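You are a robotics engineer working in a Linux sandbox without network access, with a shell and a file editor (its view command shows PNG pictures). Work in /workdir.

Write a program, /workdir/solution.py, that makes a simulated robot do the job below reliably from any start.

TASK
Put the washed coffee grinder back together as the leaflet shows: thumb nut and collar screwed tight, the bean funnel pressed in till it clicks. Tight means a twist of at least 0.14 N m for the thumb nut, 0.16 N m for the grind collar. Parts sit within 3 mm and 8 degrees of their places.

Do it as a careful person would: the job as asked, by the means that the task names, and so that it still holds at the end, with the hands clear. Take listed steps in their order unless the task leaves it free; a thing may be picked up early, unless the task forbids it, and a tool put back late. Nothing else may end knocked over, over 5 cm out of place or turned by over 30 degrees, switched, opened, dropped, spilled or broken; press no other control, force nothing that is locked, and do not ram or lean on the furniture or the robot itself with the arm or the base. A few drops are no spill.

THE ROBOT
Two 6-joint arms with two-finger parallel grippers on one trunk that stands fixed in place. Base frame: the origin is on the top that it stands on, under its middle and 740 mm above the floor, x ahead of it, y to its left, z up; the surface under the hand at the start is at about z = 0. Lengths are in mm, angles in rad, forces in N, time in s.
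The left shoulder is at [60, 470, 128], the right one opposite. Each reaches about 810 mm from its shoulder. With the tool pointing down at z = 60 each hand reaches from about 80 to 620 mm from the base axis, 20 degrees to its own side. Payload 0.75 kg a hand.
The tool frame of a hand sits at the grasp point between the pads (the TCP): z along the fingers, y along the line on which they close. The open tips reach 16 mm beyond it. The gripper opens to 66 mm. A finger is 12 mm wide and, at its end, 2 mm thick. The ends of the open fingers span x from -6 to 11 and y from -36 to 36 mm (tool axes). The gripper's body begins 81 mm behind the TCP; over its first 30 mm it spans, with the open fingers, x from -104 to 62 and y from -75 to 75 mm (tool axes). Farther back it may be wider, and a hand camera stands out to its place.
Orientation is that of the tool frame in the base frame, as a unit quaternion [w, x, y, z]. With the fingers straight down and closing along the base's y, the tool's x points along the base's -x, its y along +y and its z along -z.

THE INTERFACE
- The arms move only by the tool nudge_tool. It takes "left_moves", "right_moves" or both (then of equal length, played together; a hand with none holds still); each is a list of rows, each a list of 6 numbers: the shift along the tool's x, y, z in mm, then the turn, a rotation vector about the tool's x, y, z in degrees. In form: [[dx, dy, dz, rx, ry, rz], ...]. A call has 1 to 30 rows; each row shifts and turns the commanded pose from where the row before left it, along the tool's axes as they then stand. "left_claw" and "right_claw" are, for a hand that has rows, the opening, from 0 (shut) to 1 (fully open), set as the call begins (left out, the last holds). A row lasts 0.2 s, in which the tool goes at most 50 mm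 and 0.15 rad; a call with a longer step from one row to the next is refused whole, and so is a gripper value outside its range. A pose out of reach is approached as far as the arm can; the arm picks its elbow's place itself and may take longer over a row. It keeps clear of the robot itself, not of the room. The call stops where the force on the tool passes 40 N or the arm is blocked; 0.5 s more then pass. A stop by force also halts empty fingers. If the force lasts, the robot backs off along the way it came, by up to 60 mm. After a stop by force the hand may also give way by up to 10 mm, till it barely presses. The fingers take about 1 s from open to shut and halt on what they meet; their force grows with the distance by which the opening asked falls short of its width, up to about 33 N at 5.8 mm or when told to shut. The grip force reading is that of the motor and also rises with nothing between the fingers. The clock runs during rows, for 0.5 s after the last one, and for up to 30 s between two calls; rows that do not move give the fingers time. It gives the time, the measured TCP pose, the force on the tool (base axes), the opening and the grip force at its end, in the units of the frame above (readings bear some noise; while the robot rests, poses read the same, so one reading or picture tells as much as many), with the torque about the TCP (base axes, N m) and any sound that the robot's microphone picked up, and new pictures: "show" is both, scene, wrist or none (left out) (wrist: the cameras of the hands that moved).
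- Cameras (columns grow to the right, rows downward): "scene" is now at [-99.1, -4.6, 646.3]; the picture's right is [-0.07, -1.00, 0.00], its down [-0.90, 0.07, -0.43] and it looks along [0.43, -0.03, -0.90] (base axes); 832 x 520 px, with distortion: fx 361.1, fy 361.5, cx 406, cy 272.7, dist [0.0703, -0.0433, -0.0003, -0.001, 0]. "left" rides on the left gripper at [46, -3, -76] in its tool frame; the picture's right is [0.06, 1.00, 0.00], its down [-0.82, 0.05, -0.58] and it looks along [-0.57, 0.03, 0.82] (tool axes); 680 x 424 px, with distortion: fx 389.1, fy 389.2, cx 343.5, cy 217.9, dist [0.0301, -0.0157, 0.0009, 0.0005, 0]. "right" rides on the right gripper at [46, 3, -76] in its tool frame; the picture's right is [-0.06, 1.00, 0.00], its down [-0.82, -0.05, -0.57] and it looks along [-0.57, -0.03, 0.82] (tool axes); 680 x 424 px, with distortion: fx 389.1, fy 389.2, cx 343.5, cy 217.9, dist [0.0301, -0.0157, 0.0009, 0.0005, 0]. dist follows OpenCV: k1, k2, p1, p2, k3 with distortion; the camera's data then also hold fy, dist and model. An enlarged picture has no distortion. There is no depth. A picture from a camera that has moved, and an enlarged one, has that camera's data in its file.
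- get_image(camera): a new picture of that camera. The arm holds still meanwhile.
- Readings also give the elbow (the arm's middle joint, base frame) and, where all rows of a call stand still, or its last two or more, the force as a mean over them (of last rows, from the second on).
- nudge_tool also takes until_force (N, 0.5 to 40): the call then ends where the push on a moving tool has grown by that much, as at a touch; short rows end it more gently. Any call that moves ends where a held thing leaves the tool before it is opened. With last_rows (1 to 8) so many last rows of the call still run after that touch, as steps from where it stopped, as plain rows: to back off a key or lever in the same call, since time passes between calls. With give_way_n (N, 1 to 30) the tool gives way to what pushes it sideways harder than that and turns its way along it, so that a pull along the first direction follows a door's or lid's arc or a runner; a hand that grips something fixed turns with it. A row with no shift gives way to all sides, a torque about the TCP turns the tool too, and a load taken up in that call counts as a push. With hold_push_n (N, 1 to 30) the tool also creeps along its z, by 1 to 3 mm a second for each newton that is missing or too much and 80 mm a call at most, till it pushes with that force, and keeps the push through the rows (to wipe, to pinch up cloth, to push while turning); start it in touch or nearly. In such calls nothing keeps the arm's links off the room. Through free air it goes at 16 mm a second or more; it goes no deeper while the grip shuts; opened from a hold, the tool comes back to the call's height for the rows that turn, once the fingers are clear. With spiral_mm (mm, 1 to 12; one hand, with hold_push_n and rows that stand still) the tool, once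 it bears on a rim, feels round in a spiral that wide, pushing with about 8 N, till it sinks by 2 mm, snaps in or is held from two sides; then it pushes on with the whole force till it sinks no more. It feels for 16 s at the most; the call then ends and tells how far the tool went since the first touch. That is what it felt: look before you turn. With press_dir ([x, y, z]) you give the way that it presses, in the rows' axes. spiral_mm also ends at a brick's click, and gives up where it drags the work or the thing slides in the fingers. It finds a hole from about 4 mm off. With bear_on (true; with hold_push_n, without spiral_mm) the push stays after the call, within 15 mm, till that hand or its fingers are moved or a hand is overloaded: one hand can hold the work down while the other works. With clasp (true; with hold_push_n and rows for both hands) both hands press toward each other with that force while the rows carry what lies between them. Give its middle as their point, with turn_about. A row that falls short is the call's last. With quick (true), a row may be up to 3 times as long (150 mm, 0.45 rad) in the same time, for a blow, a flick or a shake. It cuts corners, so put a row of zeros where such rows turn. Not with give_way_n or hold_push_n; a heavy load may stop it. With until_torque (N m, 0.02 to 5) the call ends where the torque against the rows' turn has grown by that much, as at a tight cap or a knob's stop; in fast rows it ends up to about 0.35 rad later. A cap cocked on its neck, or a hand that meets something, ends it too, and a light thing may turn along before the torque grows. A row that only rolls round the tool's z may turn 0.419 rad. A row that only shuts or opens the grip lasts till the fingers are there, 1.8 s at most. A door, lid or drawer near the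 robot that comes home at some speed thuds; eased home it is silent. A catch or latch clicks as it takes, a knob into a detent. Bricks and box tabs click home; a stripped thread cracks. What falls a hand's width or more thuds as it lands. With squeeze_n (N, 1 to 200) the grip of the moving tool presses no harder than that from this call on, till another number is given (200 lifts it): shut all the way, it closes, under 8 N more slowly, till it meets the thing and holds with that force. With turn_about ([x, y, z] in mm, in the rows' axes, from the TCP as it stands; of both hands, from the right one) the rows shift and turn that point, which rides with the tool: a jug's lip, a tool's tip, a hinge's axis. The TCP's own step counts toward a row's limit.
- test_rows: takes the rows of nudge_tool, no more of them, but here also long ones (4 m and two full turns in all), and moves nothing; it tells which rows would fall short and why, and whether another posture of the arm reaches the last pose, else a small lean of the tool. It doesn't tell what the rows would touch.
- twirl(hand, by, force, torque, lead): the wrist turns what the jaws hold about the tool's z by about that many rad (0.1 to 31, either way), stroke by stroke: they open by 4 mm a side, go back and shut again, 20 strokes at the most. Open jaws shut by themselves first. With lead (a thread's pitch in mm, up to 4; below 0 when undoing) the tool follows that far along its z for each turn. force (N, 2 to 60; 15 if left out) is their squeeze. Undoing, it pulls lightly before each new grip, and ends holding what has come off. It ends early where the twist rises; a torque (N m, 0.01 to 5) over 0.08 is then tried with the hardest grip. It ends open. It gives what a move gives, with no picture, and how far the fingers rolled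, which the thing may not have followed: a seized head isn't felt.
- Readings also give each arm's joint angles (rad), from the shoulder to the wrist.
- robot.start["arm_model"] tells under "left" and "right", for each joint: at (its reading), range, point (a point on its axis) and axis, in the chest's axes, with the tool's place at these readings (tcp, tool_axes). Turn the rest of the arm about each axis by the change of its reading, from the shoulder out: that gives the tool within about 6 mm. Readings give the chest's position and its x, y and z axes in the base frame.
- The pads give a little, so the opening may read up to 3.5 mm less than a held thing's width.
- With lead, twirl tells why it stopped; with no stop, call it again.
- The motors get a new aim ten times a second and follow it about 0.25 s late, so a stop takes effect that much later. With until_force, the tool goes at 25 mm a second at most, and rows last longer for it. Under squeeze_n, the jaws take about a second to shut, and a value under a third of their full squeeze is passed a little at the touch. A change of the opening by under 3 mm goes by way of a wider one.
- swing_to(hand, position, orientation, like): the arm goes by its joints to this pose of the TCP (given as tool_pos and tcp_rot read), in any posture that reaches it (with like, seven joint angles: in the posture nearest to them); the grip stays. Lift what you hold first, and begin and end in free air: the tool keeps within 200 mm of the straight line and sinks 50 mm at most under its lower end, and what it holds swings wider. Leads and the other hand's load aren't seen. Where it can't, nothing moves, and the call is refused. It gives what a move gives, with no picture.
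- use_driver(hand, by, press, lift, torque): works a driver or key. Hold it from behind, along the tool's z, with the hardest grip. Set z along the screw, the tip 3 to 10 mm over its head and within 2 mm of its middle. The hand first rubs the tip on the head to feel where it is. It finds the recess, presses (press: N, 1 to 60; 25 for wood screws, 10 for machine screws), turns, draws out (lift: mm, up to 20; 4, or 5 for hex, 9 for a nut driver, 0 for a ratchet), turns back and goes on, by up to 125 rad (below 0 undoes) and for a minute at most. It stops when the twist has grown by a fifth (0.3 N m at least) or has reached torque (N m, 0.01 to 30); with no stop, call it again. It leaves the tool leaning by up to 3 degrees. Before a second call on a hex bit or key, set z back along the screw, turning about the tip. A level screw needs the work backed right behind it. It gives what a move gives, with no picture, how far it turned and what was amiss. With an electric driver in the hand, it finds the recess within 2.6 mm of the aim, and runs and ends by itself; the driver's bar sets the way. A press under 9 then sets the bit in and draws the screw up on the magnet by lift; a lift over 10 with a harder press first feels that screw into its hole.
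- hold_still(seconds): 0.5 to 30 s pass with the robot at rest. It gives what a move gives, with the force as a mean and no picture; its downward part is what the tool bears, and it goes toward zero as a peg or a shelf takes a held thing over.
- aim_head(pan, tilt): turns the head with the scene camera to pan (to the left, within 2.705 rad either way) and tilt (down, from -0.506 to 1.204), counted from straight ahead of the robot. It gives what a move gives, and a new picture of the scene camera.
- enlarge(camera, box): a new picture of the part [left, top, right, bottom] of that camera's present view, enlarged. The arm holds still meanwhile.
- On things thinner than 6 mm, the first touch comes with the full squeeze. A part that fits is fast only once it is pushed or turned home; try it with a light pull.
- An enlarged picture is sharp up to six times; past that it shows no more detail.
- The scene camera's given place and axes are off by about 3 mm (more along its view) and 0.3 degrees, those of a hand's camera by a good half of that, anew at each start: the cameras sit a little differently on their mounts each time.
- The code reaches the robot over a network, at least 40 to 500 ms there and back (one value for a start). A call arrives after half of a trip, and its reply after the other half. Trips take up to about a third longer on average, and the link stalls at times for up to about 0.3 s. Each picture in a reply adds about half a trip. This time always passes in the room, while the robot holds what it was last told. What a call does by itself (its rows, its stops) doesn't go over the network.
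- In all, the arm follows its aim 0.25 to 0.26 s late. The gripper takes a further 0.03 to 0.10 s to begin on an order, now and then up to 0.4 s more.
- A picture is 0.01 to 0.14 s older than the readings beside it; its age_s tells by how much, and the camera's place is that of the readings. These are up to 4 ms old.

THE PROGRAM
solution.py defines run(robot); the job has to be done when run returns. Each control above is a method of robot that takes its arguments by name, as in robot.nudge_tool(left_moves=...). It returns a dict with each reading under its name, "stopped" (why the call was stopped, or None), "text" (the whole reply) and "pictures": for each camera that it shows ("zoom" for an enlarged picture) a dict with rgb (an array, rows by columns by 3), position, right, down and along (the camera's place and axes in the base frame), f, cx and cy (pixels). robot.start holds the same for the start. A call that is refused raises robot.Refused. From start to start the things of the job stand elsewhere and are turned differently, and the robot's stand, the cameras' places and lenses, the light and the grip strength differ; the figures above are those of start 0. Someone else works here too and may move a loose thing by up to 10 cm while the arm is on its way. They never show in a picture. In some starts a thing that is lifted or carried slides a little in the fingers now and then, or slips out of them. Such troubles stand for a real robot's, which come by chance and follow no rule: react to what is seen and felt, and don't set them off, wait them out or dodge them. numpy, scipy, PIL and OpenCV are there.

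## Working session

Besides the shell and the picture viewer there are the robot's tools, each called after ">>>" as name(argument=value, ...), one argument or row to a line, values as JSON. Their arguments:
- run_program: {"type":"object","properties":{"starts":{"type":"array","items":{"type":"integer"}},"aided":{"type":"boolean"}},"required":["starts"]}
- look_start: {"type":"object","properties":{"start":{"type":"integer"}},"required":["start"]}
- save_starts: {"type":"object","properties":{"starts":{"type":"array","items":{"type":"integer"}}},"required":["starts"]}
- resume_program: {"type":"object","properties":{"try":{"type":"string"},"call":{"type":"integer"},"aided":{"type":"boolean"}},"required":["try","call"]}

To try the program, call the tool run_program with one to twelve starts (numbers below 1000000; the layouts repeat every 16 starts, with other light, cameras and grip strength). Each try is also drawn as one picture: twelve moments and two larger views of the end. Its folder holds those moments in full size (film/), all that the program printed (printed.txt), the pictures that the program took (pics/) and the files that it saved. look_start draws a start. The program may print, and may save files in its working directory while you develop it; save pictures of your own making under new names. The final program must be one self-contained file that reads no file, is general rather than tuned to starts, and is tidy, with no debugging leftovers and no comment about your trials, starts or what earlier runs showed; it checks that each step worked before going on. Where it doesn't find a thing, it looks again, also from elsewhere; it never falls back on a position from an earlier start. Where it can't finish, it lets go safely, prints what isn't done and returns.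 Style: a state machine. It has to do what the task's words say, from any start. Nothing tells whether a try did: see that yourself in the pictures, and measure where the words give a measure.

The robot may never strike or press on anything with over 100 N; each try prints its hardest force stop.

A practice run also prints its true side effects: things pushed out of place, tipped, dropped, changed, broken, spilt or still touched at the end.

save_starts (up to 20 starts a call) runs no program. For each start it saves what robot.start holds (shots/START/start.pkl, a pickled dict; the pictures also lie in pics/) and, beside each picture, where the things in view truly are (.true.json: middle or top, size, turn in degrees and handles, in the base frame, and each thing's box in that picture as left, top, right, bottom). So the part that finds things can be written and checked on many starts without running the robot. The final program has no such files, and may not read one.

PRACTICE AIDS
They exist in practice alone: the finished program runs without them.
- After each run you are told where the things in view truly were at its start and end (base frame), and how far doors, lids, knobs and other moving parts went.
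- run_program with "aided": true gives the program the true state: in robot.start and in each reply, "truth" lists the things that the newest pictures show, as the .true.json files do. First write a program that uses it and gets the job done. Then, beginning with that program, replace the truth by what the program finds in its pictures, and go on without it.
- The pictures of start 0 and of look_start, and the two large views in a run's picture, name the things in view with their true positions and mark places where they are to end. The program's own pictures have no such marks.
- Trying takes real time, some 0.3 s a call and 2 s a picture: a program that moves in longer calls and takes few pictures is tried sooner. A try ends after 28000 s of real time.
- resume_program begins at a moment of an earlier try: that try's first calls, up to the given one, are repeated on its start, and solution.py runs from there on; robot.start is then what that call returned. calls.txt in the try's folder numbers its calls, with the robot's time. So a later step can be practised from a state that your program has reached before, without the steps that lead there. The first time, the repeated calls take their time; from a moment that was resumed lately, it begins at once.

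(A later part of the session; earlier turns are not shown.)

```bash
cd /workdir && sed -n 251,600p src/j_job.py; cat work/dev.py; cat work/sh.py; cat work/p.sh
```

```text
    def take(self):
        rig, arm, part, grip = self.rig, self.arm, self.part, self.grip
        rig.settle(arm, self.grasp_pose(grip.rise - 3), PAD, level=1.2, height=3)
        rig.settle(arm, self.grasp_pose(), PAD, level=1.2, height=0.9)
        rig.set_gap(arm, 0, part.squeeze)
        if not self.gripping():
            raise Trouble("the fingers did not close on the " + part.name)
        rig.hand_over(part, arm, spread([1, 0.7, 0.7], [1, 1.5, 2 if part.period else 0.01], grip.pose))
        squared = about(PAD, 0.7 * grip.skew) @ rig.belief[part]
        centred = inv(about(PAD, 0.3 * grip.skew)) @ inv(grip.square)
        rig.belief.values[part] = shift(0, centred[1, 3] - squared[1, 3], 0) @ squared
        self.rise(30, pace=15)
        self.attempts = 0
        self.sight_part(turn=True)
        return self.carry if self.rest is None else self.set_down

    def look_in_hand(self):
        """A view of the held part, and whether it shows how the part lies between the fingers."""
        rig, arm, part = self.rig, self.arm, self.part
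        view = rig.hand_view(arm)
        if not self.gripping():
            raise Trouble("the " + part.name + " is not in the hand")
        pads = inv(rig.belief[part]) @ shift(*PAD)
        rig.belief.loosen(part, spread([0.3, 0.1, 0.3], [0.2, 0.5, 0.2], pads))
        play = spread([3, 0.5, 3], [1.5, 8, 1.5], pads) + spread(0, [0, 0, 3 if part.period else 0])
        return view, rig.follow(view, part, play, 0.25)

    def sight_part(self, turn=False):
        view, seen = self.look_in_hand()
        if not seen:
            raise Trouble("the " + self.part.name + " does not lie right in the hand")
        if turn and self.part.period and self.part is not CHUTE:
            self.rig.read_turn(view, self.part)
        return view

    def set_down(self):
        """Stands the held part on the table."""
        rig, arm, part = self.rig, self.arm, self.part
        self.travel(arm, self.within_reach(arm, raised(self.rest @ inv(rig.belief[part]), 30)))
        self.look_in_hand()
        rig.settle(arm, raised(self.rest @ inv(rig.belief[part]), 5), rig.belief[part][:3, 3], level=3, height=2)
        rig.slide(arm, raised(self.rest @ inv(rig.belief[part]), -1.5), pace=4, free=False)
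        rig.set_gap(arm, self.grip.opening)
        rig.note(part, upright(rig.where(part)), standing(2 + 8 * tilt_of(self.rest), 3 if part.period else 0))
        self.rise(self.grip.rise + 15)
        if not rig.locate(rig.hand_view(arm), part):
            raise Trouble("the " + part.name + " does not stand where it was put")
        return self.choose

    # Putting it in.

    def seat_pose(self, height, x=0.0, y=0.0):
        """The tool's pose that has the held part over its seat at a height, shifted by x and y."""
        rig, part = self.rig, self.part
        return rig.where(BODY) @ shift(x, y, 0) @ part.seat_at(height, self.turn) @ inv(rig.belief[part])

    def hold_over(self, height, x, level, within, tries):
        """Brings the held part to a height over its seat, shifted by x."""
        underside = self.rig.belief[self.part][:3, 3]
        self.rig.settle(self.arm, self.seat_pose(height, x), underside, level, within, tries, pace=8)

    def on_grinder(self):
        return inv(self.rig.where(BODY)) @ self.rig.where(self.part)

    def height(self):
        return self.on_grinder()[2, 3]

    def aside(self):
        return norm((self.on_grinder() - self.part.seat)[:2, 3])

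    def carry(self):
        rig, arm, part = self.rig, self.arm, self.part
        self.watch_grinder()
        options = seat_options(Room(rig, arm, [part]), part, inv(rig.belief[part]), self.grip.hold.width)
        if not options:
            raise Trouble("the " + part.name + " cannot be put in as it is held")
        self.turn = options[0][1]
        self.travel(arm, self.seat_pose(part.approach, part.standoff))
        return self.align

    def sight_grinder(self, view):
        """Finds the grinder in a view, also by the parts put in last if it shows too little of itself."""
        seen = False
        for thing in [BODY] + PARTS[:PARTS.index(self.part)][:-3:-1]:
            if not seen or self.doubt() > 0.5:
                seen |= self.rig.locate(view, thing, 0.45)
        return seen

    def doubt(self):
        """How far off sideways the part may be from where it is believed to be over the grinder."""
        return np.sqrt(np.linalg.eigvalsh(self.rig.belief.scatter(self.on_grinder)[:2, :2]).max())

    def sight(self):
        rig = self.rig
        seen = self.sight_grinder(self.sight_part())
        if not seen or self.doubt() > 0.6:
            view = rig.close_view(rig.where(self.part)[:3, 3])
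            seen |= self.sight_grinder(view)
            rig.locate(view, self.part)
        if not seen:
            raise Trouble("the grinder is not where it was seen")

    def align(self):
        """Brings the held part right over its guide, looking twice on the way down."""
        part = self.part
        self.sight()
        self.hold_over(part.approach, part.standoff, level=2, within=8, tries=3)
        self.hold_over(part.entry + 9, part.standoff, level=2, within=3, tries=2)
        self.sight()
        self.hold_over(part.entry + 5, 0, level=0.6, within=2.5, tries=8)
        return self.insert if self.aside() < 3 else self.blocked

    def lower(self, rockings):
        """Lowers the held part toward where it is let go, rocking it where it catches."""
        rig, arm, lowest = self.rig, self.arm, self.part.release
        height, stalls = self.height(), 0
        while height > lowest + 1 and stalls <= rockings and self.aside() < 5 and not (stalls and self.is_in(2.5)):
            goal = max(lowest - 1 - stalls, height - 7)
            if stalls:
                ring = [(0.7 + 0.8 * stalls) * np.array([np.cos(a), np.sin(a)]) for a in np.arange(12) * PI / 3]
                path = [rig.joints_for(arm, self.seat_pose(goal, *aside)) for aside in ring + [(0, 0)]]
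            else:
                path = rig.straight(arm, self.seat_pose(goal))
            rig.drive(arm, path, pace=4, free=False)
            before, height = height, self.height()
            stalls = 0 if before - height > 2.5 else stalls + 1

    def is_in(self, slack=3.5):
        """Whether the part has entered its guide, so that it must not be pulled out again."""
        return self.aside() < 5 and self.height() < min(self.part.release + slack, self.part.entry - 0.8)

    def insert(self):
        rig, part = self.rig, self.part
        rig.latched &= part is not FUNNEL
        # Rocking the lid could lever the funnel out of its catch.
        self.lower(max(0, self.attempts - 1) if part is LID else 3)
        if self.needs_click() and self.aside() < 3 and (part is FUNNEL or self.height() < part.entry + 5):
            return self.click_in
        return self.let_go if self.is_in() or part is FUNNEL and rig.latched else self.blocked

    def needs_click(self):
        return self.part in (FUNNEL, GUARD, LID) and not self.rig.latched

    def click_in(self):
        """Presses the funnel, a little harder each time, till its catch is heard."""
        for depth in (3, 7, 12, 18):
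            self.rig.slide(self.arm, self.seat_pose(self.height() - depth), pace=3, free=False)
            if self.rig.latched:
                return self.let_go
        self.ease()
        return self.blocked

    def blocked(self):
        self.attempts += 1
        if self.attempts > 3:
            raise Trouble("the " + self.part.name + " does not go in")
        self.rise(max(3, self.part.approach - self.height()), pace=6)
        self.rig.belief.loosen(self.part, spread(1.5, [3, 3, 3 if self.part.period else 0]))
        self.sight_part(turn=self.attempts == 2)
        return self.carry

    def expect_seated(self):
        """Notes the part where it should be once it is in its guide and let go."""
        part, height = self.part, self.part.seat[2, 3]
        if part.thread and not self.tight:
            height = max(height, part.release - self.screwed * part.thread.pitch)
        self.rig.note(part, part.seat_at(height), spread([0.4, 0.4, 1], [1, 1, 2 if part.period else 0]), BODY)

    def let_go(self):
        self.ease()
        self.rig.set_gap(self.arm, self.grip.hold.width + min(10, self.part.spare + 1))
        self.attempts, self.screwed, self.tight = 0, 0.0, False
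        self.expect_seated()
        self.rise(self.grip.rise + 5, pace=8)
        return self.reach_thread if self.part.thread else self.check

    # Screwing it tight.

    def rolling_pose(self, rise=0.0):
        """The tool's pose on the screwed part's axis, as upright as reach allows, wound back for a stroke."""
        rig, arm, part = self.rig, self.arm, self.part
        tips = apply(rig.where(BODY), (SHAFT_X, 0, self.height() + part.thread.tips + rise))
        tool = self.within_reach(arm, shift(*tips) @ downward(arm.heading(tips)) @ shift(0, 0, -15.5))
        return rig.tool(arm, np.r_[rig.joints_for(arm, tool)[:5], -arm.sign * ROLL_LIMIT])

    def stroke_left(self):
        return ROLL_LIMIT - self.arm.sign * self.arm.aim[5]

    def free_run(self):
        """How far the part can surely be turned before it meets its seat."""
        part = self.part
        return 2 * PI * ((part.release - part.seat[2, 3]) / part.thread.pitch - 0.4 - self.screwed)

    def turn_part(self, by, **options):
        arm, part, before = self.arm, self.part, self.arm.joints[5]
        ran = self.rig.roll(arm, by, **options)
        turns = arm.sign * (arm.joints[5] - before) / (2 * PI)
        self.screwed += turns
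        self.rig.belief.values[part] = part.seat_at(max(part.seat[2, 3], self.height() - turns * part.thread.pitch))
        return ran

    def reach_thread(self):
        """Brings the nearer hand over the part that sits on its thread."""
        rig, part = self.rig, self.part
        self.use_nearer_arm()
        self.grip = Grip(part, part.holds[0])
        view = self.look_from(self.rolling_pose(self.grip.rise), self.grip.opening)
        if not (self.sight_grinder(view) and self.sight_seated(view) and self.sits_right()):
            raise Trouble("the " + part.name + " is not on its thread")
        rig.settle(self.arm, self.rolling_pose(self.grip.rise - 3), FINGERS, level=1, height=3)
        return self.regrip

    def regrip(self):
        rig, arm, part = self.rig, self.arm, self.part
        if self.free_run() < -6 * PI:
            self.screwed = 0.0
            raise Trouble("the " + part.name + " does not get tight")
        rig.settle(arm, self.rolling_pose(), FINGERS, level=1, height=1.5, tries=4)
        rig.set_gap(arm, 0, part.thread.squeeze)
        if not self.gripping():
            raise Trouble("the fingers did not close on the " + part.name)
        rig.slide(arm, raised(rig.tool(arm), -1 - part.thread.pitch), pace=4, free=False)
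        return self.screw if self.free_run() > 1 else self.tighten

    def screw(self):
        """Runs the part down its thread for one stroke."""
        stroke = min(self.stroke_left() - 0.2, self.free_run())
        return self.wind_back if self.turn_part(stroke, until_torque=self.part.thread.tight) else self.tighten

    def wind_back(self):
        self.rig.set_gap(self.arm, self.grip.hold.width + 12)
        if not self.rig.roll(self.arm, self.stroke_left() - 2 * ROLL_LIMIT):
            raise Trouble("the hand cannot turn back")
        return self.regrip

    def tighten(self):
        """Turns on step by step, till the part is felt to withstand well over the twist asked for."""
        rig, arm, tight = self.rig, self.arm, self.part.thread.tight
        felt = [tight]
        while felt[-1] < 3 * tight and sum(twist > 1.5 * tight for twist in felt) < 8:
            loose = felt[-1] < 0.6 * tight
            if self.stroke_left() < (0.6 if loose else 0):
                return self.wind_back
            self.turn_part(0.2 if loose else 0.04)
            felt.append(rig.twist(arm))
        print("The", self.part.name, "withstands %.2f N m." % np.median(felt[-3:]))
        self.tight = True
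        rig.set_gap(arm, self.grip.hold.width + 12)
        self.expect_seated()
        self.rise(self.grip.rise + 5, pace=8)
        rig.belief.loosen(BODY, standing(0.7, 0.4))
        self.watch_grinder()
        return self.check

    # Checking, and putting right.

    def sight_seated(self, view):
        play = spread([2.5, 2.5, 7], [5, 5, 4 if self.part.period else 0])
        return self.rig.follow(view, self.part, play, 0.35)

    def sits_right(self):
        part, seated = self.part, self.part.seat[2, 3]
        highest = part.release if part.thread and not self.tight else seated
        level = tilt_of(self.on_grinder()) < 6 * DEG
        return level and self.aside() < 2.5 and seated - 3 < self.height() < highest + 3

    def verify(self, view):
        """Whether a hand's view shows the part in its place, with the funnel in its catch."""
        rig, part = self.rig, self.part
        if not self.sight_grinder(view):
            view = rig.close_view(rig.where(part)[:3, 3])
            self.sight_grinder(view)
        if not self.sight_seated(view):
            rig.forget(part)
            raise Trouble("the " + part.name + " is not to be seen in its place")
        return self.sits_right() and not self.needs_click()

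    def check(self):
        """Looks whether the part has come to sit in its place."""
        if not self.verify(self.rig.hand_view(self.arm)):
            raise Trouble("the " + self.part.name + " does not sit right")
        return self.tick_off

    def inspect(self):
        """Takes a second look at the part on the grinder, and takes it off again if it sits badly."""
        self.use_nearer_arm()
        self.expect_seated()
        right = self.verify(self.look_from(self.viewpoint(None), FULL_GAP))
        if self.part.thread and self.is_in() and not (right and self.tight):
            self.tight = False
            return self.reach_thread
        return self.tick_off if right else self.plan

    def tick_off(self):
        print("The", self.todo.pop(0).name, "is in place.")
        self.begin_part()
        return self.choose

    def recover(self):
        """Frees the hand after a trouble, so that the table can be looked over anew."""
        rig, arm = self.rig, self.arm
        self.surveyed, self.attempts = False, 0
        for side in ("left", "right"):
            rig.belief.loosen(side, np.diag(OFFSET_DRIFT ** 2))
        part = rig.held(arm)
        if part and self.gripping():
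            return self.let_go if self.is_in() else self.put_back
        rig.forget(part)
        if self.grip and rig.tool(arm)[2, 3] < 330:
            rig.set_gap(arm, max(arm.gap, self.grip.hold.width + 8))
            self.rise(self.grip.rise + 15, pace=8)
        return self.choose

    def put_back(self):
        """Chooses a free spot for the held part."""
        rig, arm, part = self.rig, self.arm, self.part
        if self.aside() < 30:
            self.rise(max(3, part.approach - self.height()), pace=4)
        planner = Planner(rig, part)
        options = cheapest(option for spot in planner.free_spots()
                           for option in rest_options(planner.rooms[arm], self.grip, spot))
        if not options:
            raise Trouble("there is no room to put the " + part.name + " down")
        self.rest = options[0][1]
        return self.set_down


def run(robot):
    Job(robot).run()


# ================= DEV HARNESS =================
import pickle, traceback, time
np.set_printoptions(precision=1,suppress=True,linewidth=200)
def tw(T):
    v=to_twist(T);return np.r_[v[:3],v[3:]/DEG]
def truth_pose(t):
    return shift(t['centre'][0],t['centre'][1],t['foot_top_z'][0])@rot_z((t['yaw']+90*(t['name'] in('leaflet','grinder body')))*DEG)
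class Spy:
    def __init__(s,robot):
        s.robot=robot;s.start=robot.start;s.Refused=robot.Refused;s.log=[];s.truth={};s.n=0;s.t=0;s.seen=[];s.keep('start',{},s.start)
    def keep(s,name,k,r):
        if r.get('pictures'): s.seen=[t['name'] for t in r.get('truth',[])]
        for t in r.get('truth',[]): s.truth[t['name']]=t
        s.t=r.get('time',s.t)
        e={a:b for a,b in r.items() if a not in('pictures','text')}
        e['pictures']={c:{a:(b if a!='rgb' else int(np.asarray(b).sum())) for a,b in p.items()} for c,p in r.get('pictures',{}).items()}
        s.log.append((name,k,e))
        odd={a:b for a,b in r.items() if not a.startswith(('left_','right_','chest','head')) and 'allow a turn' not in a and 'it has an f' not in a and a not in('taken','stops so far') and a not in('pictures','text','time','truth','arm_model') and (a!='stopped' or b)}
        if odd and s.n and name=='nudge_tool': say('   !!',{a:b for a,b in odd.items() if not a.startswith('stopped in')})
    def __getattr__(s,name):
        def f(**k):
            s.n+=1
            try: r=getattr(s.robot,name)(**k)
            except s.Refused as e: s.log.append((name,k,str(e)));say('REFUSED',e);raise
            s.keep(name,k,r);return r
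        return f
SPY=JOB=None
TRACE=open('trace.txt','w')
def say(*a): print('#%d %.0fs'%(SPY.n,SPY.t),*a,file=TRACE,flush=True)
_fit=Rig.fit
def fit_(s,view,shape,place,slack=0.,**k):
    guess=place();cov=s.belief.scatter(lambda:inv(view.camera())@place())+spread(.15,.1)+slack
    fit=_fit(s,view,shape,place,slack,**k)
    name=next((t.name for t in s.carrier if t.shape is shape),'fingers')
    d=tw(inv(guess)@fit.pose)
    if not(name=='fingers' and fit.support>.6): say('   fit',name,'wide' if np.any(slack) else '','%.2f n%d s%.0f'%(fit.support,fit.count,fit.surprise),d)
    SPY.log.append(('fit',dict(n=SPY.n,name=name,sum=int(view.rgb.sum()),cam=view.pose,guess=guess,cov=cov,wide=bool(np.any(slack)),pose=fit.pose,support=fit.support,
        things={t.name:s.where(t) for t in s.carrier},held=[t.name for t,c in s.carrier.items() if isinstance(c,Arm)],tools={a.side:(s.tool(a),a.gap) for a in s.arms},truth=dict(SPY.truth),seen=SPY.seen),None))
    return fit
Rig.fit=fit_
def traced(cls,name,after):
    f=getattr(cls,name)
    @functools.wraps(f)
    def g(s,*a,**k):
        r=f(s,*a,**k);after(s,r,*a,**k);return r
    setattr(cls,name,g)
def wrench(s,arm): return 'F',s.reply[arm.side+'_ft_force'],'M',s.reply[arm.side+'_moment'],'gap',arm.gap
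traced(Rig,'set_gap',lambda s,r,arm,gap,*a,**k:say('   gap',round(gap,1),'->',arm.gap,s.reply[arm.side+'_gripper_force']))
traced(Rig,'roll',lambda s,r,arm,*a,**k:say('   roll %.2f'%arm.joints[5],r,'tilt %.1f'%(180-tilt_of(s.tool(arm))/DEG),'screwed %.2f'%JOB.screwed,'twist %.2f'%s.twist(arm),'gap',arm.gap))
traced(Rig,'read_turn',lambda s,r,*a,**k:r or say('   turn unclear'))
def tell(j,part):
    t=SPY.truth.get(part.name);b=SPY.truth.get('grinder body')
    if t and b and part.name in SPY.seen: say('   TRUTH',part.name,np.array(t['centre'][:2])-apply(truth_pose(b),part.seat[:3,3])[:2],t['foot_top_z'],'yaw',t['yaw'],'tilt',t['tilt'],'| body',b['centre'],b['yaw'],b['tilt'])
traced(Job,'plan',lambda j,r:say('=====',j.part.name,j.arm.side,'at',j.rig.where(j.part)[:3,3],'tilt',round(tilt_of(j.rig.where(j.part))/DEG),'lean',round(j.grip.lean/DEG),'skew',j.grip.skew/DEG,'rest',None if j.rest is None else j.rest[:2,3]))
traced(Job,'sight',lambda j,r:(say('   sighted',j.on_grinder()[:3,3]-j.part.seat[:3,3]*(1,1,0),'doubt %.2f'%j.doubt()),tell(j,j.part)))
traced(Job,'align',lambda j,r:say('   aligned',j.on_grinder()[:3,3]-j.part.seat[:3,3]*(1,1,0)))
traced(Job,'survey',lambda j,r:say('   missing',[p.name for p in j.missing()],LEAFLET in j.rig.carrier))
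def state(name):
    f=getattr(Job,name)
    @functools.wraps(f)
    def g(j):
        say('--',name);part=j.todo[0] if j.todo else None
        try: r=f(j)
        except Trouble as e:
            say('TROUBLE',name,e)
            if part: tell(j,part)
            raise
        if name in('check','reach_thread','inspect') and part in j.rig.carrier:
            at=inv(j.rig.where(BODY))@j.rig.where(part)
            say('   seated',part.name,at[:3,3]-part.seat[:3,3],'tilt %.1f'%(tilt_of(at)/DEG));tell(j,part)
        return r
    setattr(Job,name,g)
for n in 'survey calibrate seek choose tick_off approach hover take set_down carry align insert click_in blocked let_go reach_thread regrip screw wind_back tighten inspect check reseat press recover put_back review finish'.split():
    if hasattr(Job,n): state(n)
def run(robot):
    global SPY,JOB
    if len(robot.start.get('pictures',{}))<3 or 'arm_model' not in robot.start:
        print([k for k in robot.start],list(robot.start.get('pictures',{})))
        robot.start['pictures']={c:robot.get_image(camera=c)['pictures'][c] for c in('scene','left','right')}
        robot.start.setdefault('arm_model',{s:{'point':[0,[60,y,0]]} for s,y in(('left',470),('right',-470))})
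    SPY=Spy(robot);JOB=Job(SPY)
    try:
        if 'SETUP' in globals(): SETUP(JOB)
        JOB.run()
    except Exception: print(traceback.format_exc()[-1500:]);say(traceback.format_exc())
    print('time',SPY.t,'calls',SPY.n)
    if type(robot).__name__!='Replay': pickle.dump(SPY.log,open('log.pkl','wb'))

_drive=Rig.drive
def drive(s,arm,path,pace=45,free=True,**o):
    q0,sag=arm.joints,arm.sag
    _drive(s,arm,path,pace,free,**o);r=True
    SPY.log.append(('drive',dict(side=arm.side,q0=q0,goal=path[-1],aim=arm.aim,sag=sag,q=arm.joints,free=free,ok=r,held=getattr(s.held(arm),'name',None)),None))
    if not free and s.held(arm): say('   push',len(path),JOB.on_grinder()[:3,3]-JOB.part.seat[:3,3]*(1,1,0),*wrench(s,arm))
    return r
Rig.drive=drive
from rep import *
# usage: sh.py run n [n...]  -> pics/o.png with the fits at these calls
R=Replay(sys.argv[1]);ims=[]
for n in map(int,sys.argv[2:]):
    F=[f for f in R.fits() if f['n']==n]
    for sm in dict.fromkeys(f['sum'] for f in F):
        G=[f for f in F if f['sum']==sm];v=R.view(G[-1]);best={}
        for f in G:
            if f['name']!='fingers' and (f['name'] not in best or f['support']>best[f['name']]['support']): best[f['name']]=f
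        im=None
        for k,f in enumerate(best.values()):
            v.pose=f['cam'];o=overlay(v,[(Group(),np.eye(4))]*k+[(THINGS[f['name']].shape,f['pose'])],gap=9)
            base=overlay(v,[]);im=o if im is None else np.where((o!=base).any(2)[...,None],o,im)
        if im is not None:
            im=cv2.resize(im,(680,424));cv2.putText(im,str(n),(5,22),0,.7,(0,255,255),2);ims.append(im)
while len(ims)%2: ims.append(0*ims[0])
cv2.imwrite('/workdir/pics/o.png',np.vstack([np.hstack(ims[i:i+2]) for i in range(0,len(ims),2)]))
p () 
{ 
    awk -v a=$2 -v b=$3 '{n=substr($1,2)+0} n>=a&&n<=b' runs/$1/trace.txt | cut -c1-${4:-150}
}
```

View /workdir/pics/o.png

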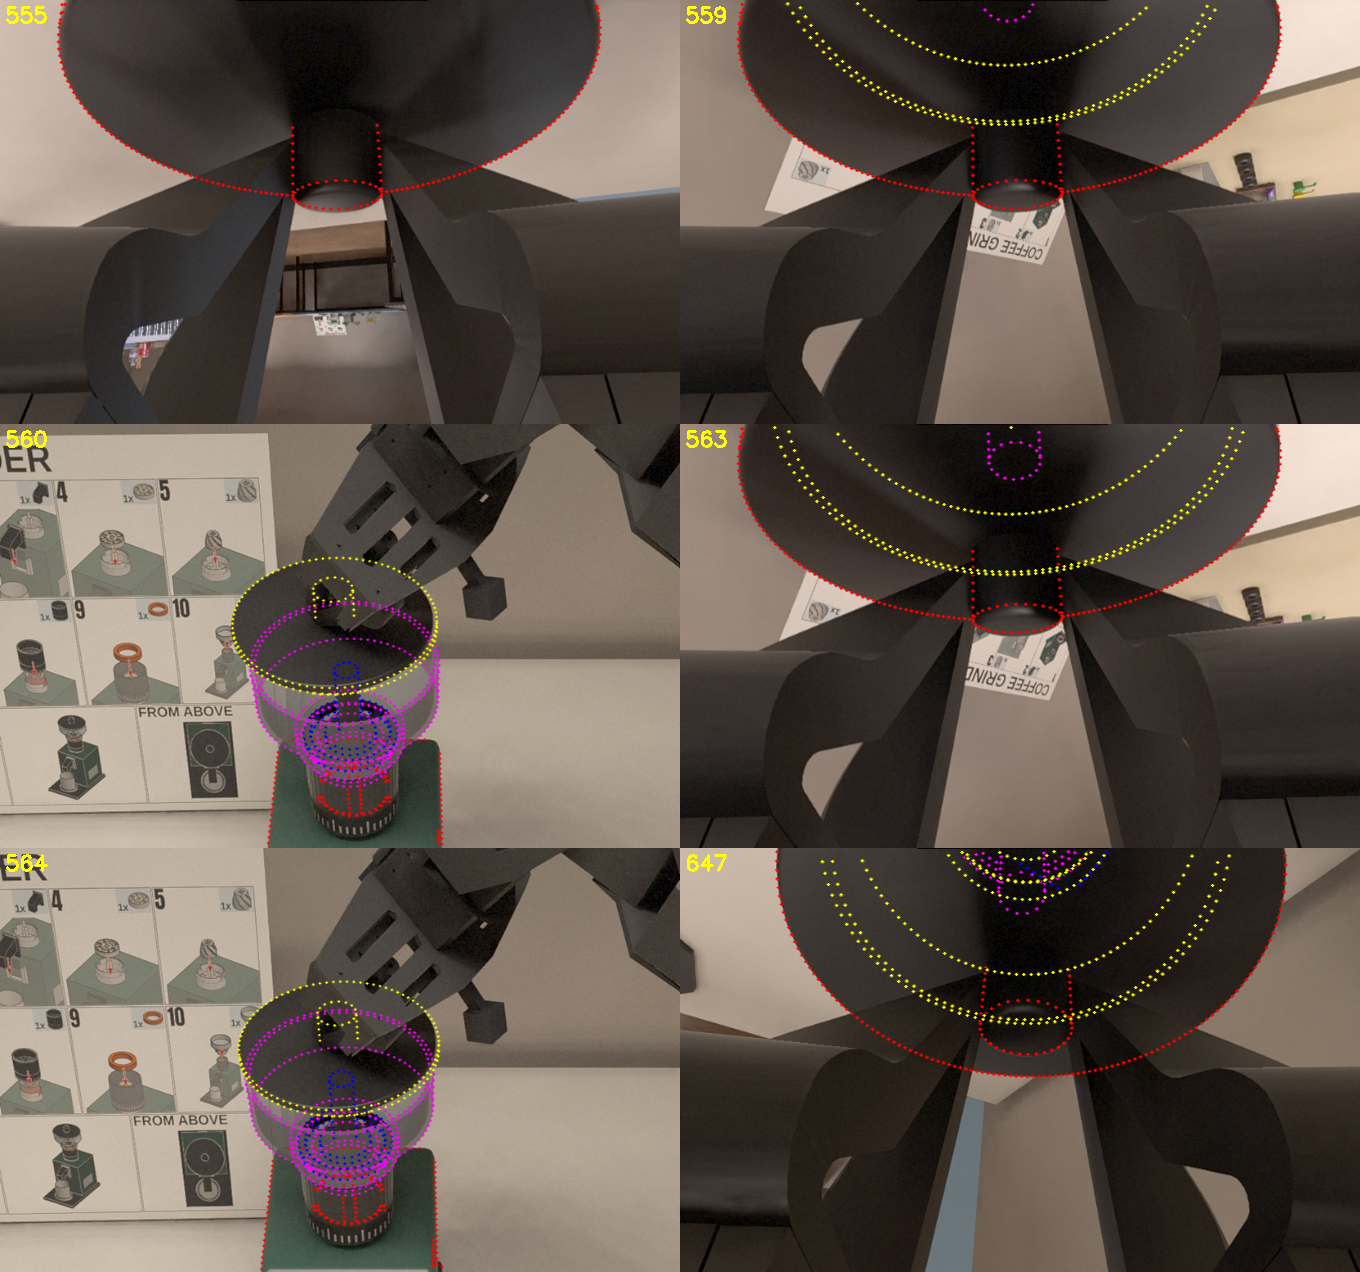

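```bash
cd /workdir && source work/p.sh; p 017_start33 545 660 170 | head -150
```

```text
#545 1267s ===== funnel lid right at [ 487.4 -346.9   -0. ] tilt 0 lean 40 skew [0. 0. 0.] rest None
#545 1267s -- approach
#546 1268s    gap 39.0 -> 39.2 0.2
#548 1272s    fit funnel lid  0.70 n129 s4 [ 1.7 -0.5 -4.5 -0.1  0.2  0.1]
#548 1272s    fit funnel lid wide 0.72 n131 s3 [ 1.8 -0.6 -4.6 -0.1  0.5  0. ]
#548 1272s -- hover
#550 1276s    fit funnel lid  0.84 n157 s0 [-0.   0.2 -0.6  0.1 -0.  -0. ]
#550 1276s    fit funnel lid wide 0.85 n159 s1 [ 0.5  0.9 -0.5 -0.2  0.4  0.2]
#550 1276s -- take
#553 1281s    gap 0 -> 20.2 33.0
#555 1284s    fit funnel lid  0.74 n137 s1 [ 0.1  0.6  0.2 -0.4  0.2  0. ]
#555 1284s    fit funnel lid wide 0.75 n137 s0 [ 0.1  0.6  0.2 -0.4  0.2 -0. ]
#555 1284s -- carry
#556 1284s    fit grinder body  0.80 n500 s0 [-0. -0. -0. -0. -0.  0.]
#556 1284s    fit grinder body wide 0.80 n500 s0 [-0.1 -0.  -0.  -0.   0.   0. ]
#558 1294s -- align
#559 1294s    fit funnel lid  0.72 n137 s0 [ 0.  0. -0. -0.  0. -0.]
#559 1294s    fit funnel lid wide 0.72 n135 s0 [ 0.   0.1 -0.  -0.1  0.  -0. ]
#559 1294s    fit grinder body  0.00 n0 s0 [ 0.  0.  0.  0.  0. -0.]
#559 1294s    fit finger guard  0.00 n0 s0 [ 0.  0. -0.  0. -0.  0.]
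#559 1294s    fit bean funnel  0.00 n0 s0 [-0.  0.  0.  0.  0. -0.]
#560 1294s    fit grinder body  0.75 n66 s0 [ 0.  0. -0. -0.  0.  0.]
#560 1294s    fit finger guard  0.50 n190 s0 [-0.1  0.1 -0.  -0.  -0.   0. ]
#560 1294s    fit bean funnel  0.60 n387 s0 [-0. -0.  0.  0.  0.  0.]
#560 1294s    fit funnel lid  0.46 n152 s3 [ 2.3 -2.6  0.4 -0.3 -0.4  0.3]
#560 1294s    sighted [ -2.    4.1 304.2] doubt 1.70
#560 1294s    TRUTH funnel lid [2.9 6. ] [300.0, 332.0] yaw -94.0 tilt 1 | body [325.0, 40.0, 99.0] -90.0 0
#563 1300s    fit funnel lid  0.73 n137 s0 [-0.   0.  -0.  -0.1  0.1  0. ]
#563 1300s    fit funnel lid wide 0.73 n137 s0 [ 0.   0.1 -0.  -0.2  0.1 -0. ]
#563 1300s    fit grinder body  0.00 n0 s0 [ 0.  0. -0. -0. -0. -0.]
#563 1300s    fit finger guard  0.00 n0 s0 [ 0.  0.  0. -0.  0.  0.]
#563 1300s    fit bean funnel  0.00 n0 s0 [ 0.  0.  0. -0.  0. -0.]
#564 1300s    fit grinder body  0.72 n83 s0 [ 0.  0. -0. -0.  0.  0.]
#564 1300s    fit finger guard  0.49 n176 s0 [-0.  0.  0. -0. -0. -0.]
#564 1300s    fit bean funnel  0.60 n361 s0 [-0. -0.  0.  0.  0.  0.]
#564 1300s    fit funnel lid  0.52 n146 s0 [ 0.1 -0.2 -0.3  0.1 -0.1  0. ]
#564 1300s    sighted [  0.2  -0.4 292.8] doubt 1.47
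#564 1300s    TRUTH funnel lid [4.9 1. ] [288.0, 322.0] yaw -95.0 tilt 1 | body [325.0, 40.0, 99.0] -90.0 0
#568 1307s    aligned [  0.4   0.2 291.5]
#568 1307s -- insert
#569 1309s    push 2 [ -1.4   0.1 288.4] F [8.6, 13.0, 8.5] M [-0.12, 0.04, 0.0] gap 20.2
#570 1312s    push 2 [ -0.9   1.1 287.4] F [-5.0, -6.9, 0.3] M [0.27, -0.33, -0.07] gap 20.2
#570 1312s -- blocked
#572 1315s    fit funnel lid  0.73 n136 s0 [-0.1 -0.2 -0.  -1.1  0.4  0. ]
#572 1315s    fit funnel lid wide 0.72 n135 s0 [-0.1 -0.2 -0.  -1.1  0.4 -0. ]
#572 1315s -- carry
#573 1315s    fit grinder body  0.79 n500 s0 [-0.  0. -0.  0. -0. -0.]
#573 1315s    fit grinder body wide 0.79 n500 s0 [-0.1  0.  -0.   0.   0.   0. ]
#574 1318s -- align
#575 1319s    fit funnel lid  0.74 n133 s0 [-0. -0. -0. -0.  0. -0.]
#575 1319s    fit funnel lid wide 0.75 n133 s0 [-0. -0. -0.  0. -0. -0.]
#575 1319s    fit grinder body  0.00 n0 s0 [ 0.  0.  0.  0. -0. -0.]
#575 1319s    fit finger guard  0.00 n0 s0 [ 0. -0.  0.  0.  0. -0.]
#575 1319s    fit bean funnel  0.00 n0 s0 [ 0.  0.  0. -0. -0.  0.]
#576 1319s    fit grinder body  0.76 n66 s0 [ 0.  0. -0. -0.  0.  0.]
#576 1319s    fit finger guard  0.52 n190 s0 [-0.  0. -0. -0. -0. -0.]
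#576 1319s    fit bean funnel  0.60 n386 s0 [-0. -0.  0.  0.  0. -0.]
#576 1319s    fit funnel lid  0.48 n152 s0 [-0.1 -0.2  0.3  0.  -0.1  0. ]
#576 1319s    sighted [ -1.4   0.6 305.5] doubt 1.50
#576 1319s    TRUTH funnel lid [3.9 2. ] [301.0, 334.0] yaw -95.0 tilt 1 | body [325.0, 40.0, 99.0] -90.0 0
#578 1324s    fit funnel lid  0.72 n134 s0 [-0.  -0.  -0.  -0.1  0.   0. ]
#578 1324s    fit funnel lid wide 0.73 n133 s0 [ 0.   0.  -0.  -0.1  0.1 -0. ]
#578 1324s    fit grinder body  0.00 n0 s0 [ 0.  0. -0.  0. -0.  0.]
#578 1324s    fit finger guard  0.00 n0 s0 [ 0.  0. -0.  0. -0. -0.]
#578 1324s    fit bean funnel  0.00 n0 s0 [ 0. -0. -0. -0. -0. -0.]
#579 1324s    fit grinder body  0.71 n83 s0 [ 0.  0. -0. -0.  0.  0.]
#579 1324s    fit finger guard  0.49 n174 s0 [-0.  0. -0. -0. -0. -0.]
#579 1324s    fit bean funnel  0.62 n356 s0 [-0. -0.  0.  0.  0.  0.]
#579 1324s    fit funnel lid  0.55 n146 s0 [ 0.  -0.1 -0.3  0.1 -0.1  0. ]
#579 1324s    sighted [  0.1  -0.1 292.3] doubt 1.27
#579 1324s    TRUTH funnel lid [4.9 1. ] [287.0, 321.0] yaw -95.0 tilt 1 | body [325.0, 40.0, 99.0] -90.0 0
#579 1324s    aligned [  0.1  -0.1 292.3]
#579 1324s -- insert
#580 1327s    push 2 [  0.7   0.6 288.9] F [8.8, 13.9, 8.2] M [-0.12, 0.18, 0.07] gap 20.2
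#581 1329s    push 2 [  0.7   0.8 288.4] F [5.6, 10.0, 6.8] M [0.16, -0.12, -0.02] gap 20.2
#581 1329s -- blocked
#583 1332s    fit funnel lid  0.73 n134 s0 [ 0.   0.  -0.  -0.2  0.1 -0. ]
#583 1332s    fit funnel lid wide 0.73 n135 s0 [ 0.   0.  -0.  -0.2  0.1 -0. ]
#583 1332s -- carry
#584 1332s    fit grinder body  0.78 n500 s0 [-0.  0. -0.  0. -0. -0.]
#584 1332s    fit grinder body wide 0.79 n500 s0 [-0.1  0.  -0.   0.   0.  -0. ]
#585 1335s -- align
#586 1336s    fit funnel lid  0.74 n131 s0 [-0. -0.  0.  0. -0. -0.]
#586 1336s    fit funnel lid wide 0.74 n133 s0 [-0. -0.  0.  0.  0. -0.]
#586 1336s    fit grinder body  0.00 n0 s0 [ 0.  0. -0.  0. -0. -0.]
#586 1336s    fit finger guard  0.00 n0 s0 [ 0. -0.  0.  0.  0.  0.]
#586 1336s    fit bean funnel  0.00 n0 s0 [ 0. -0.  0.  0.  0. -0.]
#587 1336s    fit grinder body  0.76 n63 s0 [ 0.  0. -0. -0.  0.  0.]
#587 1336s    fit finger guard  0.53 n192 s0 [-0.  0. -0. -0. -0. -0.]
#587 1336s    fit bean funnel  0.61 n392 s0 [-0. -0.  0.  0.  0. -0.]
#587 1336s    fit funnel lid  0.49 n153 s0 [-0.  -0.2 -0.1  0.1 -0.1  0. ]
#587 1336s    sighted [  0.5   0.2 305.8] doubt 1.34
#587 1336s    TRUTH funnel lid [5.9 2. ] [301.0, 335.0] yaw -95.0 tilt 1 | body [325.0, 40.0, 99.0] -90.0 0
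#589 1340s    fit funnel lid  0.73 n133 s0 [-0.   0.  -0.  -0.1  0.   0. ]
#589 1340s    fit funnel lid wide 0.73 n134 s0 [ 0.   0.  -0.  -0.1  0.1 -0. ]
#589 1340s    fit grinder body  0.00 n0 s0 [ 0.  0.  0. -0. -0. -0.]
#589 1340s    fit finger guard  0.00 n0 s0 [ 0. -0.  0. -0. -0. -0.]
#589 1340s    fit bean funnel  0.00 n0 s0 [ 0.  0.  0.  0. -0. -0.]
#590 1340s    fit grinder body  0.73 n83 s0 [ 0.  0. -0. -0.  0.  0.]
#590 1340s    fit finger guard  0.50 n176 s0 [-0.  0.  0.  0. -0. -0.]
#590 1340s    fit bean funnel  0.60 n360 s0 [-0. -0.  0. -0.  0. -0.]
#590 1340s    fit funnel lid  0.55 n144 s0 [-0.1  0.  -0.1  0.1 -0.1 -0. ]
#590 1340s    sighted [  0.3   0.5 293.2] doubt 1.20
#590 1340s    TRUTH funnel lid [4.9 2. ] [288.0, 323.0] yaw -95.0 tilt 1 | body [325.0, 40.0, 99.0] -90.0 0
#598 1353s    aligned [ -0.7   0.5 288.7]
#598 1353s -- insert
#599 1356s    push 2 [ -0.8   1.1 287.9] F [8.1, 13.0, 9.8] M [-0.04, 0.12, 0.03] gap 20.2
#600 1361s    push 13 [ -1.1  -0.1 287.2] F [-7.2, -13.3, -5.2] M [0.26, -0.13, 0.04] gap 20.2
#600 1361s -- blocked
#602 1364s    fit funnel lid  0.73 n133 s0 [-0.1 -0.2 -0.  -1.   0.3 -0. ]
#602 1364s    fit funnel lid wide 0.74 n133 s0 [-0.1 -0.2 -0.  -1.   0.3 -0. ]
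#602 1364s -- carry
#603 1364s    fit grinder body  0.79 n500 s0 [-0.  0. -0.  0. -0. -0.]
#603 1364s    fit grinder body wide 0.79 n502 s0 [-0.1  0.  -0.   0.   0.  -0. ]
#604 1367s -- align
#605 1368s    fit funnel lid  0.73 n130 s0 [-0. -0. -0. -0.  0. -0.]
#605 1368s    fit funnel lid wide 0.73 n130 s0 [-0. -0. -0. -0.  0. -0.]
#605 1368s    fit grinder body  0.00 n0 s0 [ 0.  0.  0.  0. -0.  0.]
#605 1368s    fit finger guard  0.00 n0 s0 [-0.  0.  0. -0.  0.  0.]
#605 1368s    fit bean funnel  0.00 n0 s0 [-0.  0.  0.  0. -0.  0.]
#606 1368s    fit grinder body  0.76 n65 s0 [ 0.  0. -0. -0.  0.  0.]
#606 1368s    fit finger guard  0.52 n192 s0 [-0.  0. -0. -0. -0. -0.]
#606 1368s    fit bean funnel  0.61 n392 s0 [-0. -0.  0. -0. -0. -0.]
#606 1368s    fit funnel lid  0.50 n153 s1 [ 0.  -0.3  0.3  0.1 -0.1  0. ]
#606 1368s    sighted [ -0.3   1.1 305.5] doubt 1.37
#606 1368s    TRUTH funnel lid [4.9 2. ] [300.0, 335.0] yaw -95.0 tilt 1 | body [325.0, 40.0, 99.0] -90.0 0
#608 1372s    fit funnel lid  0.71 n131 s0 [ 0.  -0.  -0.  -0.1  0.   0. ]
#608 1372s    fit funnel lid wide 0.72 n132 s0 [ 0.  -0.  -0.  -0.1  0.1 -0. ]
#608 1372s    fit grinder body  0.00 n0 s0 [ 0.  0. -0.  0. -0. -0.]
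#608 1372s    fit finger guard  0.00 n0 s0 [ 0.  0.  0.  0. -0. -0.]
#608 1372s    fit bean funnel  0.00 n0 s0 [ 0.  0.  0.  0. -0.  0.]
#609 1372s    fit grinder body  0.69 n86 s0 [ 0.  0. -0. -0.  0.  0.]
#609 1372s    fit finger guard  0.47 n173 s0 [-0.  0.  0. -0. -0. -0.]
#609 1372s    fit bean funnel  0.61 n353 s0 [ 0. -0.  0.  0.  0.  0.]
#609 1372s    fit funnel lid  0.56 n146 s0 [-0.2  0.1 -0.4  0.1 -0.1 -0. ]
#609 1372s    sighted [ -0.2   0.1 292.2] doubt 1.25
#609 1372s    TRUTH funnel lid [3.9 1. ] [287.0, 322.0] yaw -95.0 tilt 1 | body [325.0, 40.0, 99.0] -90.0 0
#609 1372s    aligned [ -0.2   0.1 292.2]
#609 1372s -- insert
#610 1376s    push 2 [  0.2  -0.1 288.6] F [8.6, 14.8, 8.7] M [-0.15, 0.05, -0.07] gap 20.2
#611 1377s    push 2 [  0.1  -0.4 288.2] F [7.8, 12.6, 9.2] M [-0.07, 0.12, 0.08] gap 20.2
#612 1383s    push 13 [  0.   -0.4 287.1] F [-7.2, -11.3, -5.2] M [0.23, -0.24, -0.01] gap 20.2
#613 1388s    push 13 [ -1.7   0.2 286.2] F [-6.6, -10.6, -4.4] M [0.2, -0.3, -0.08] gap 20.2
#613 1388s -- blocked
#613 1388s TROUBLE blocked the funnel lid does not go in
#613 1388s    TRUTH funnel lid [2.9 1. ] [281.0, 317.0] yaw -95.0 tilt 2 | body [325.0, 40.0, 99.0] -90.0 0
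#613 1388s -- recover
#613 1388s -- put_back
#614 1392s -- set_down
#617 1403s    fit funnel lid  0.06 n128 s0 [ 0. -0.  0. -0. -0. -0.]
```

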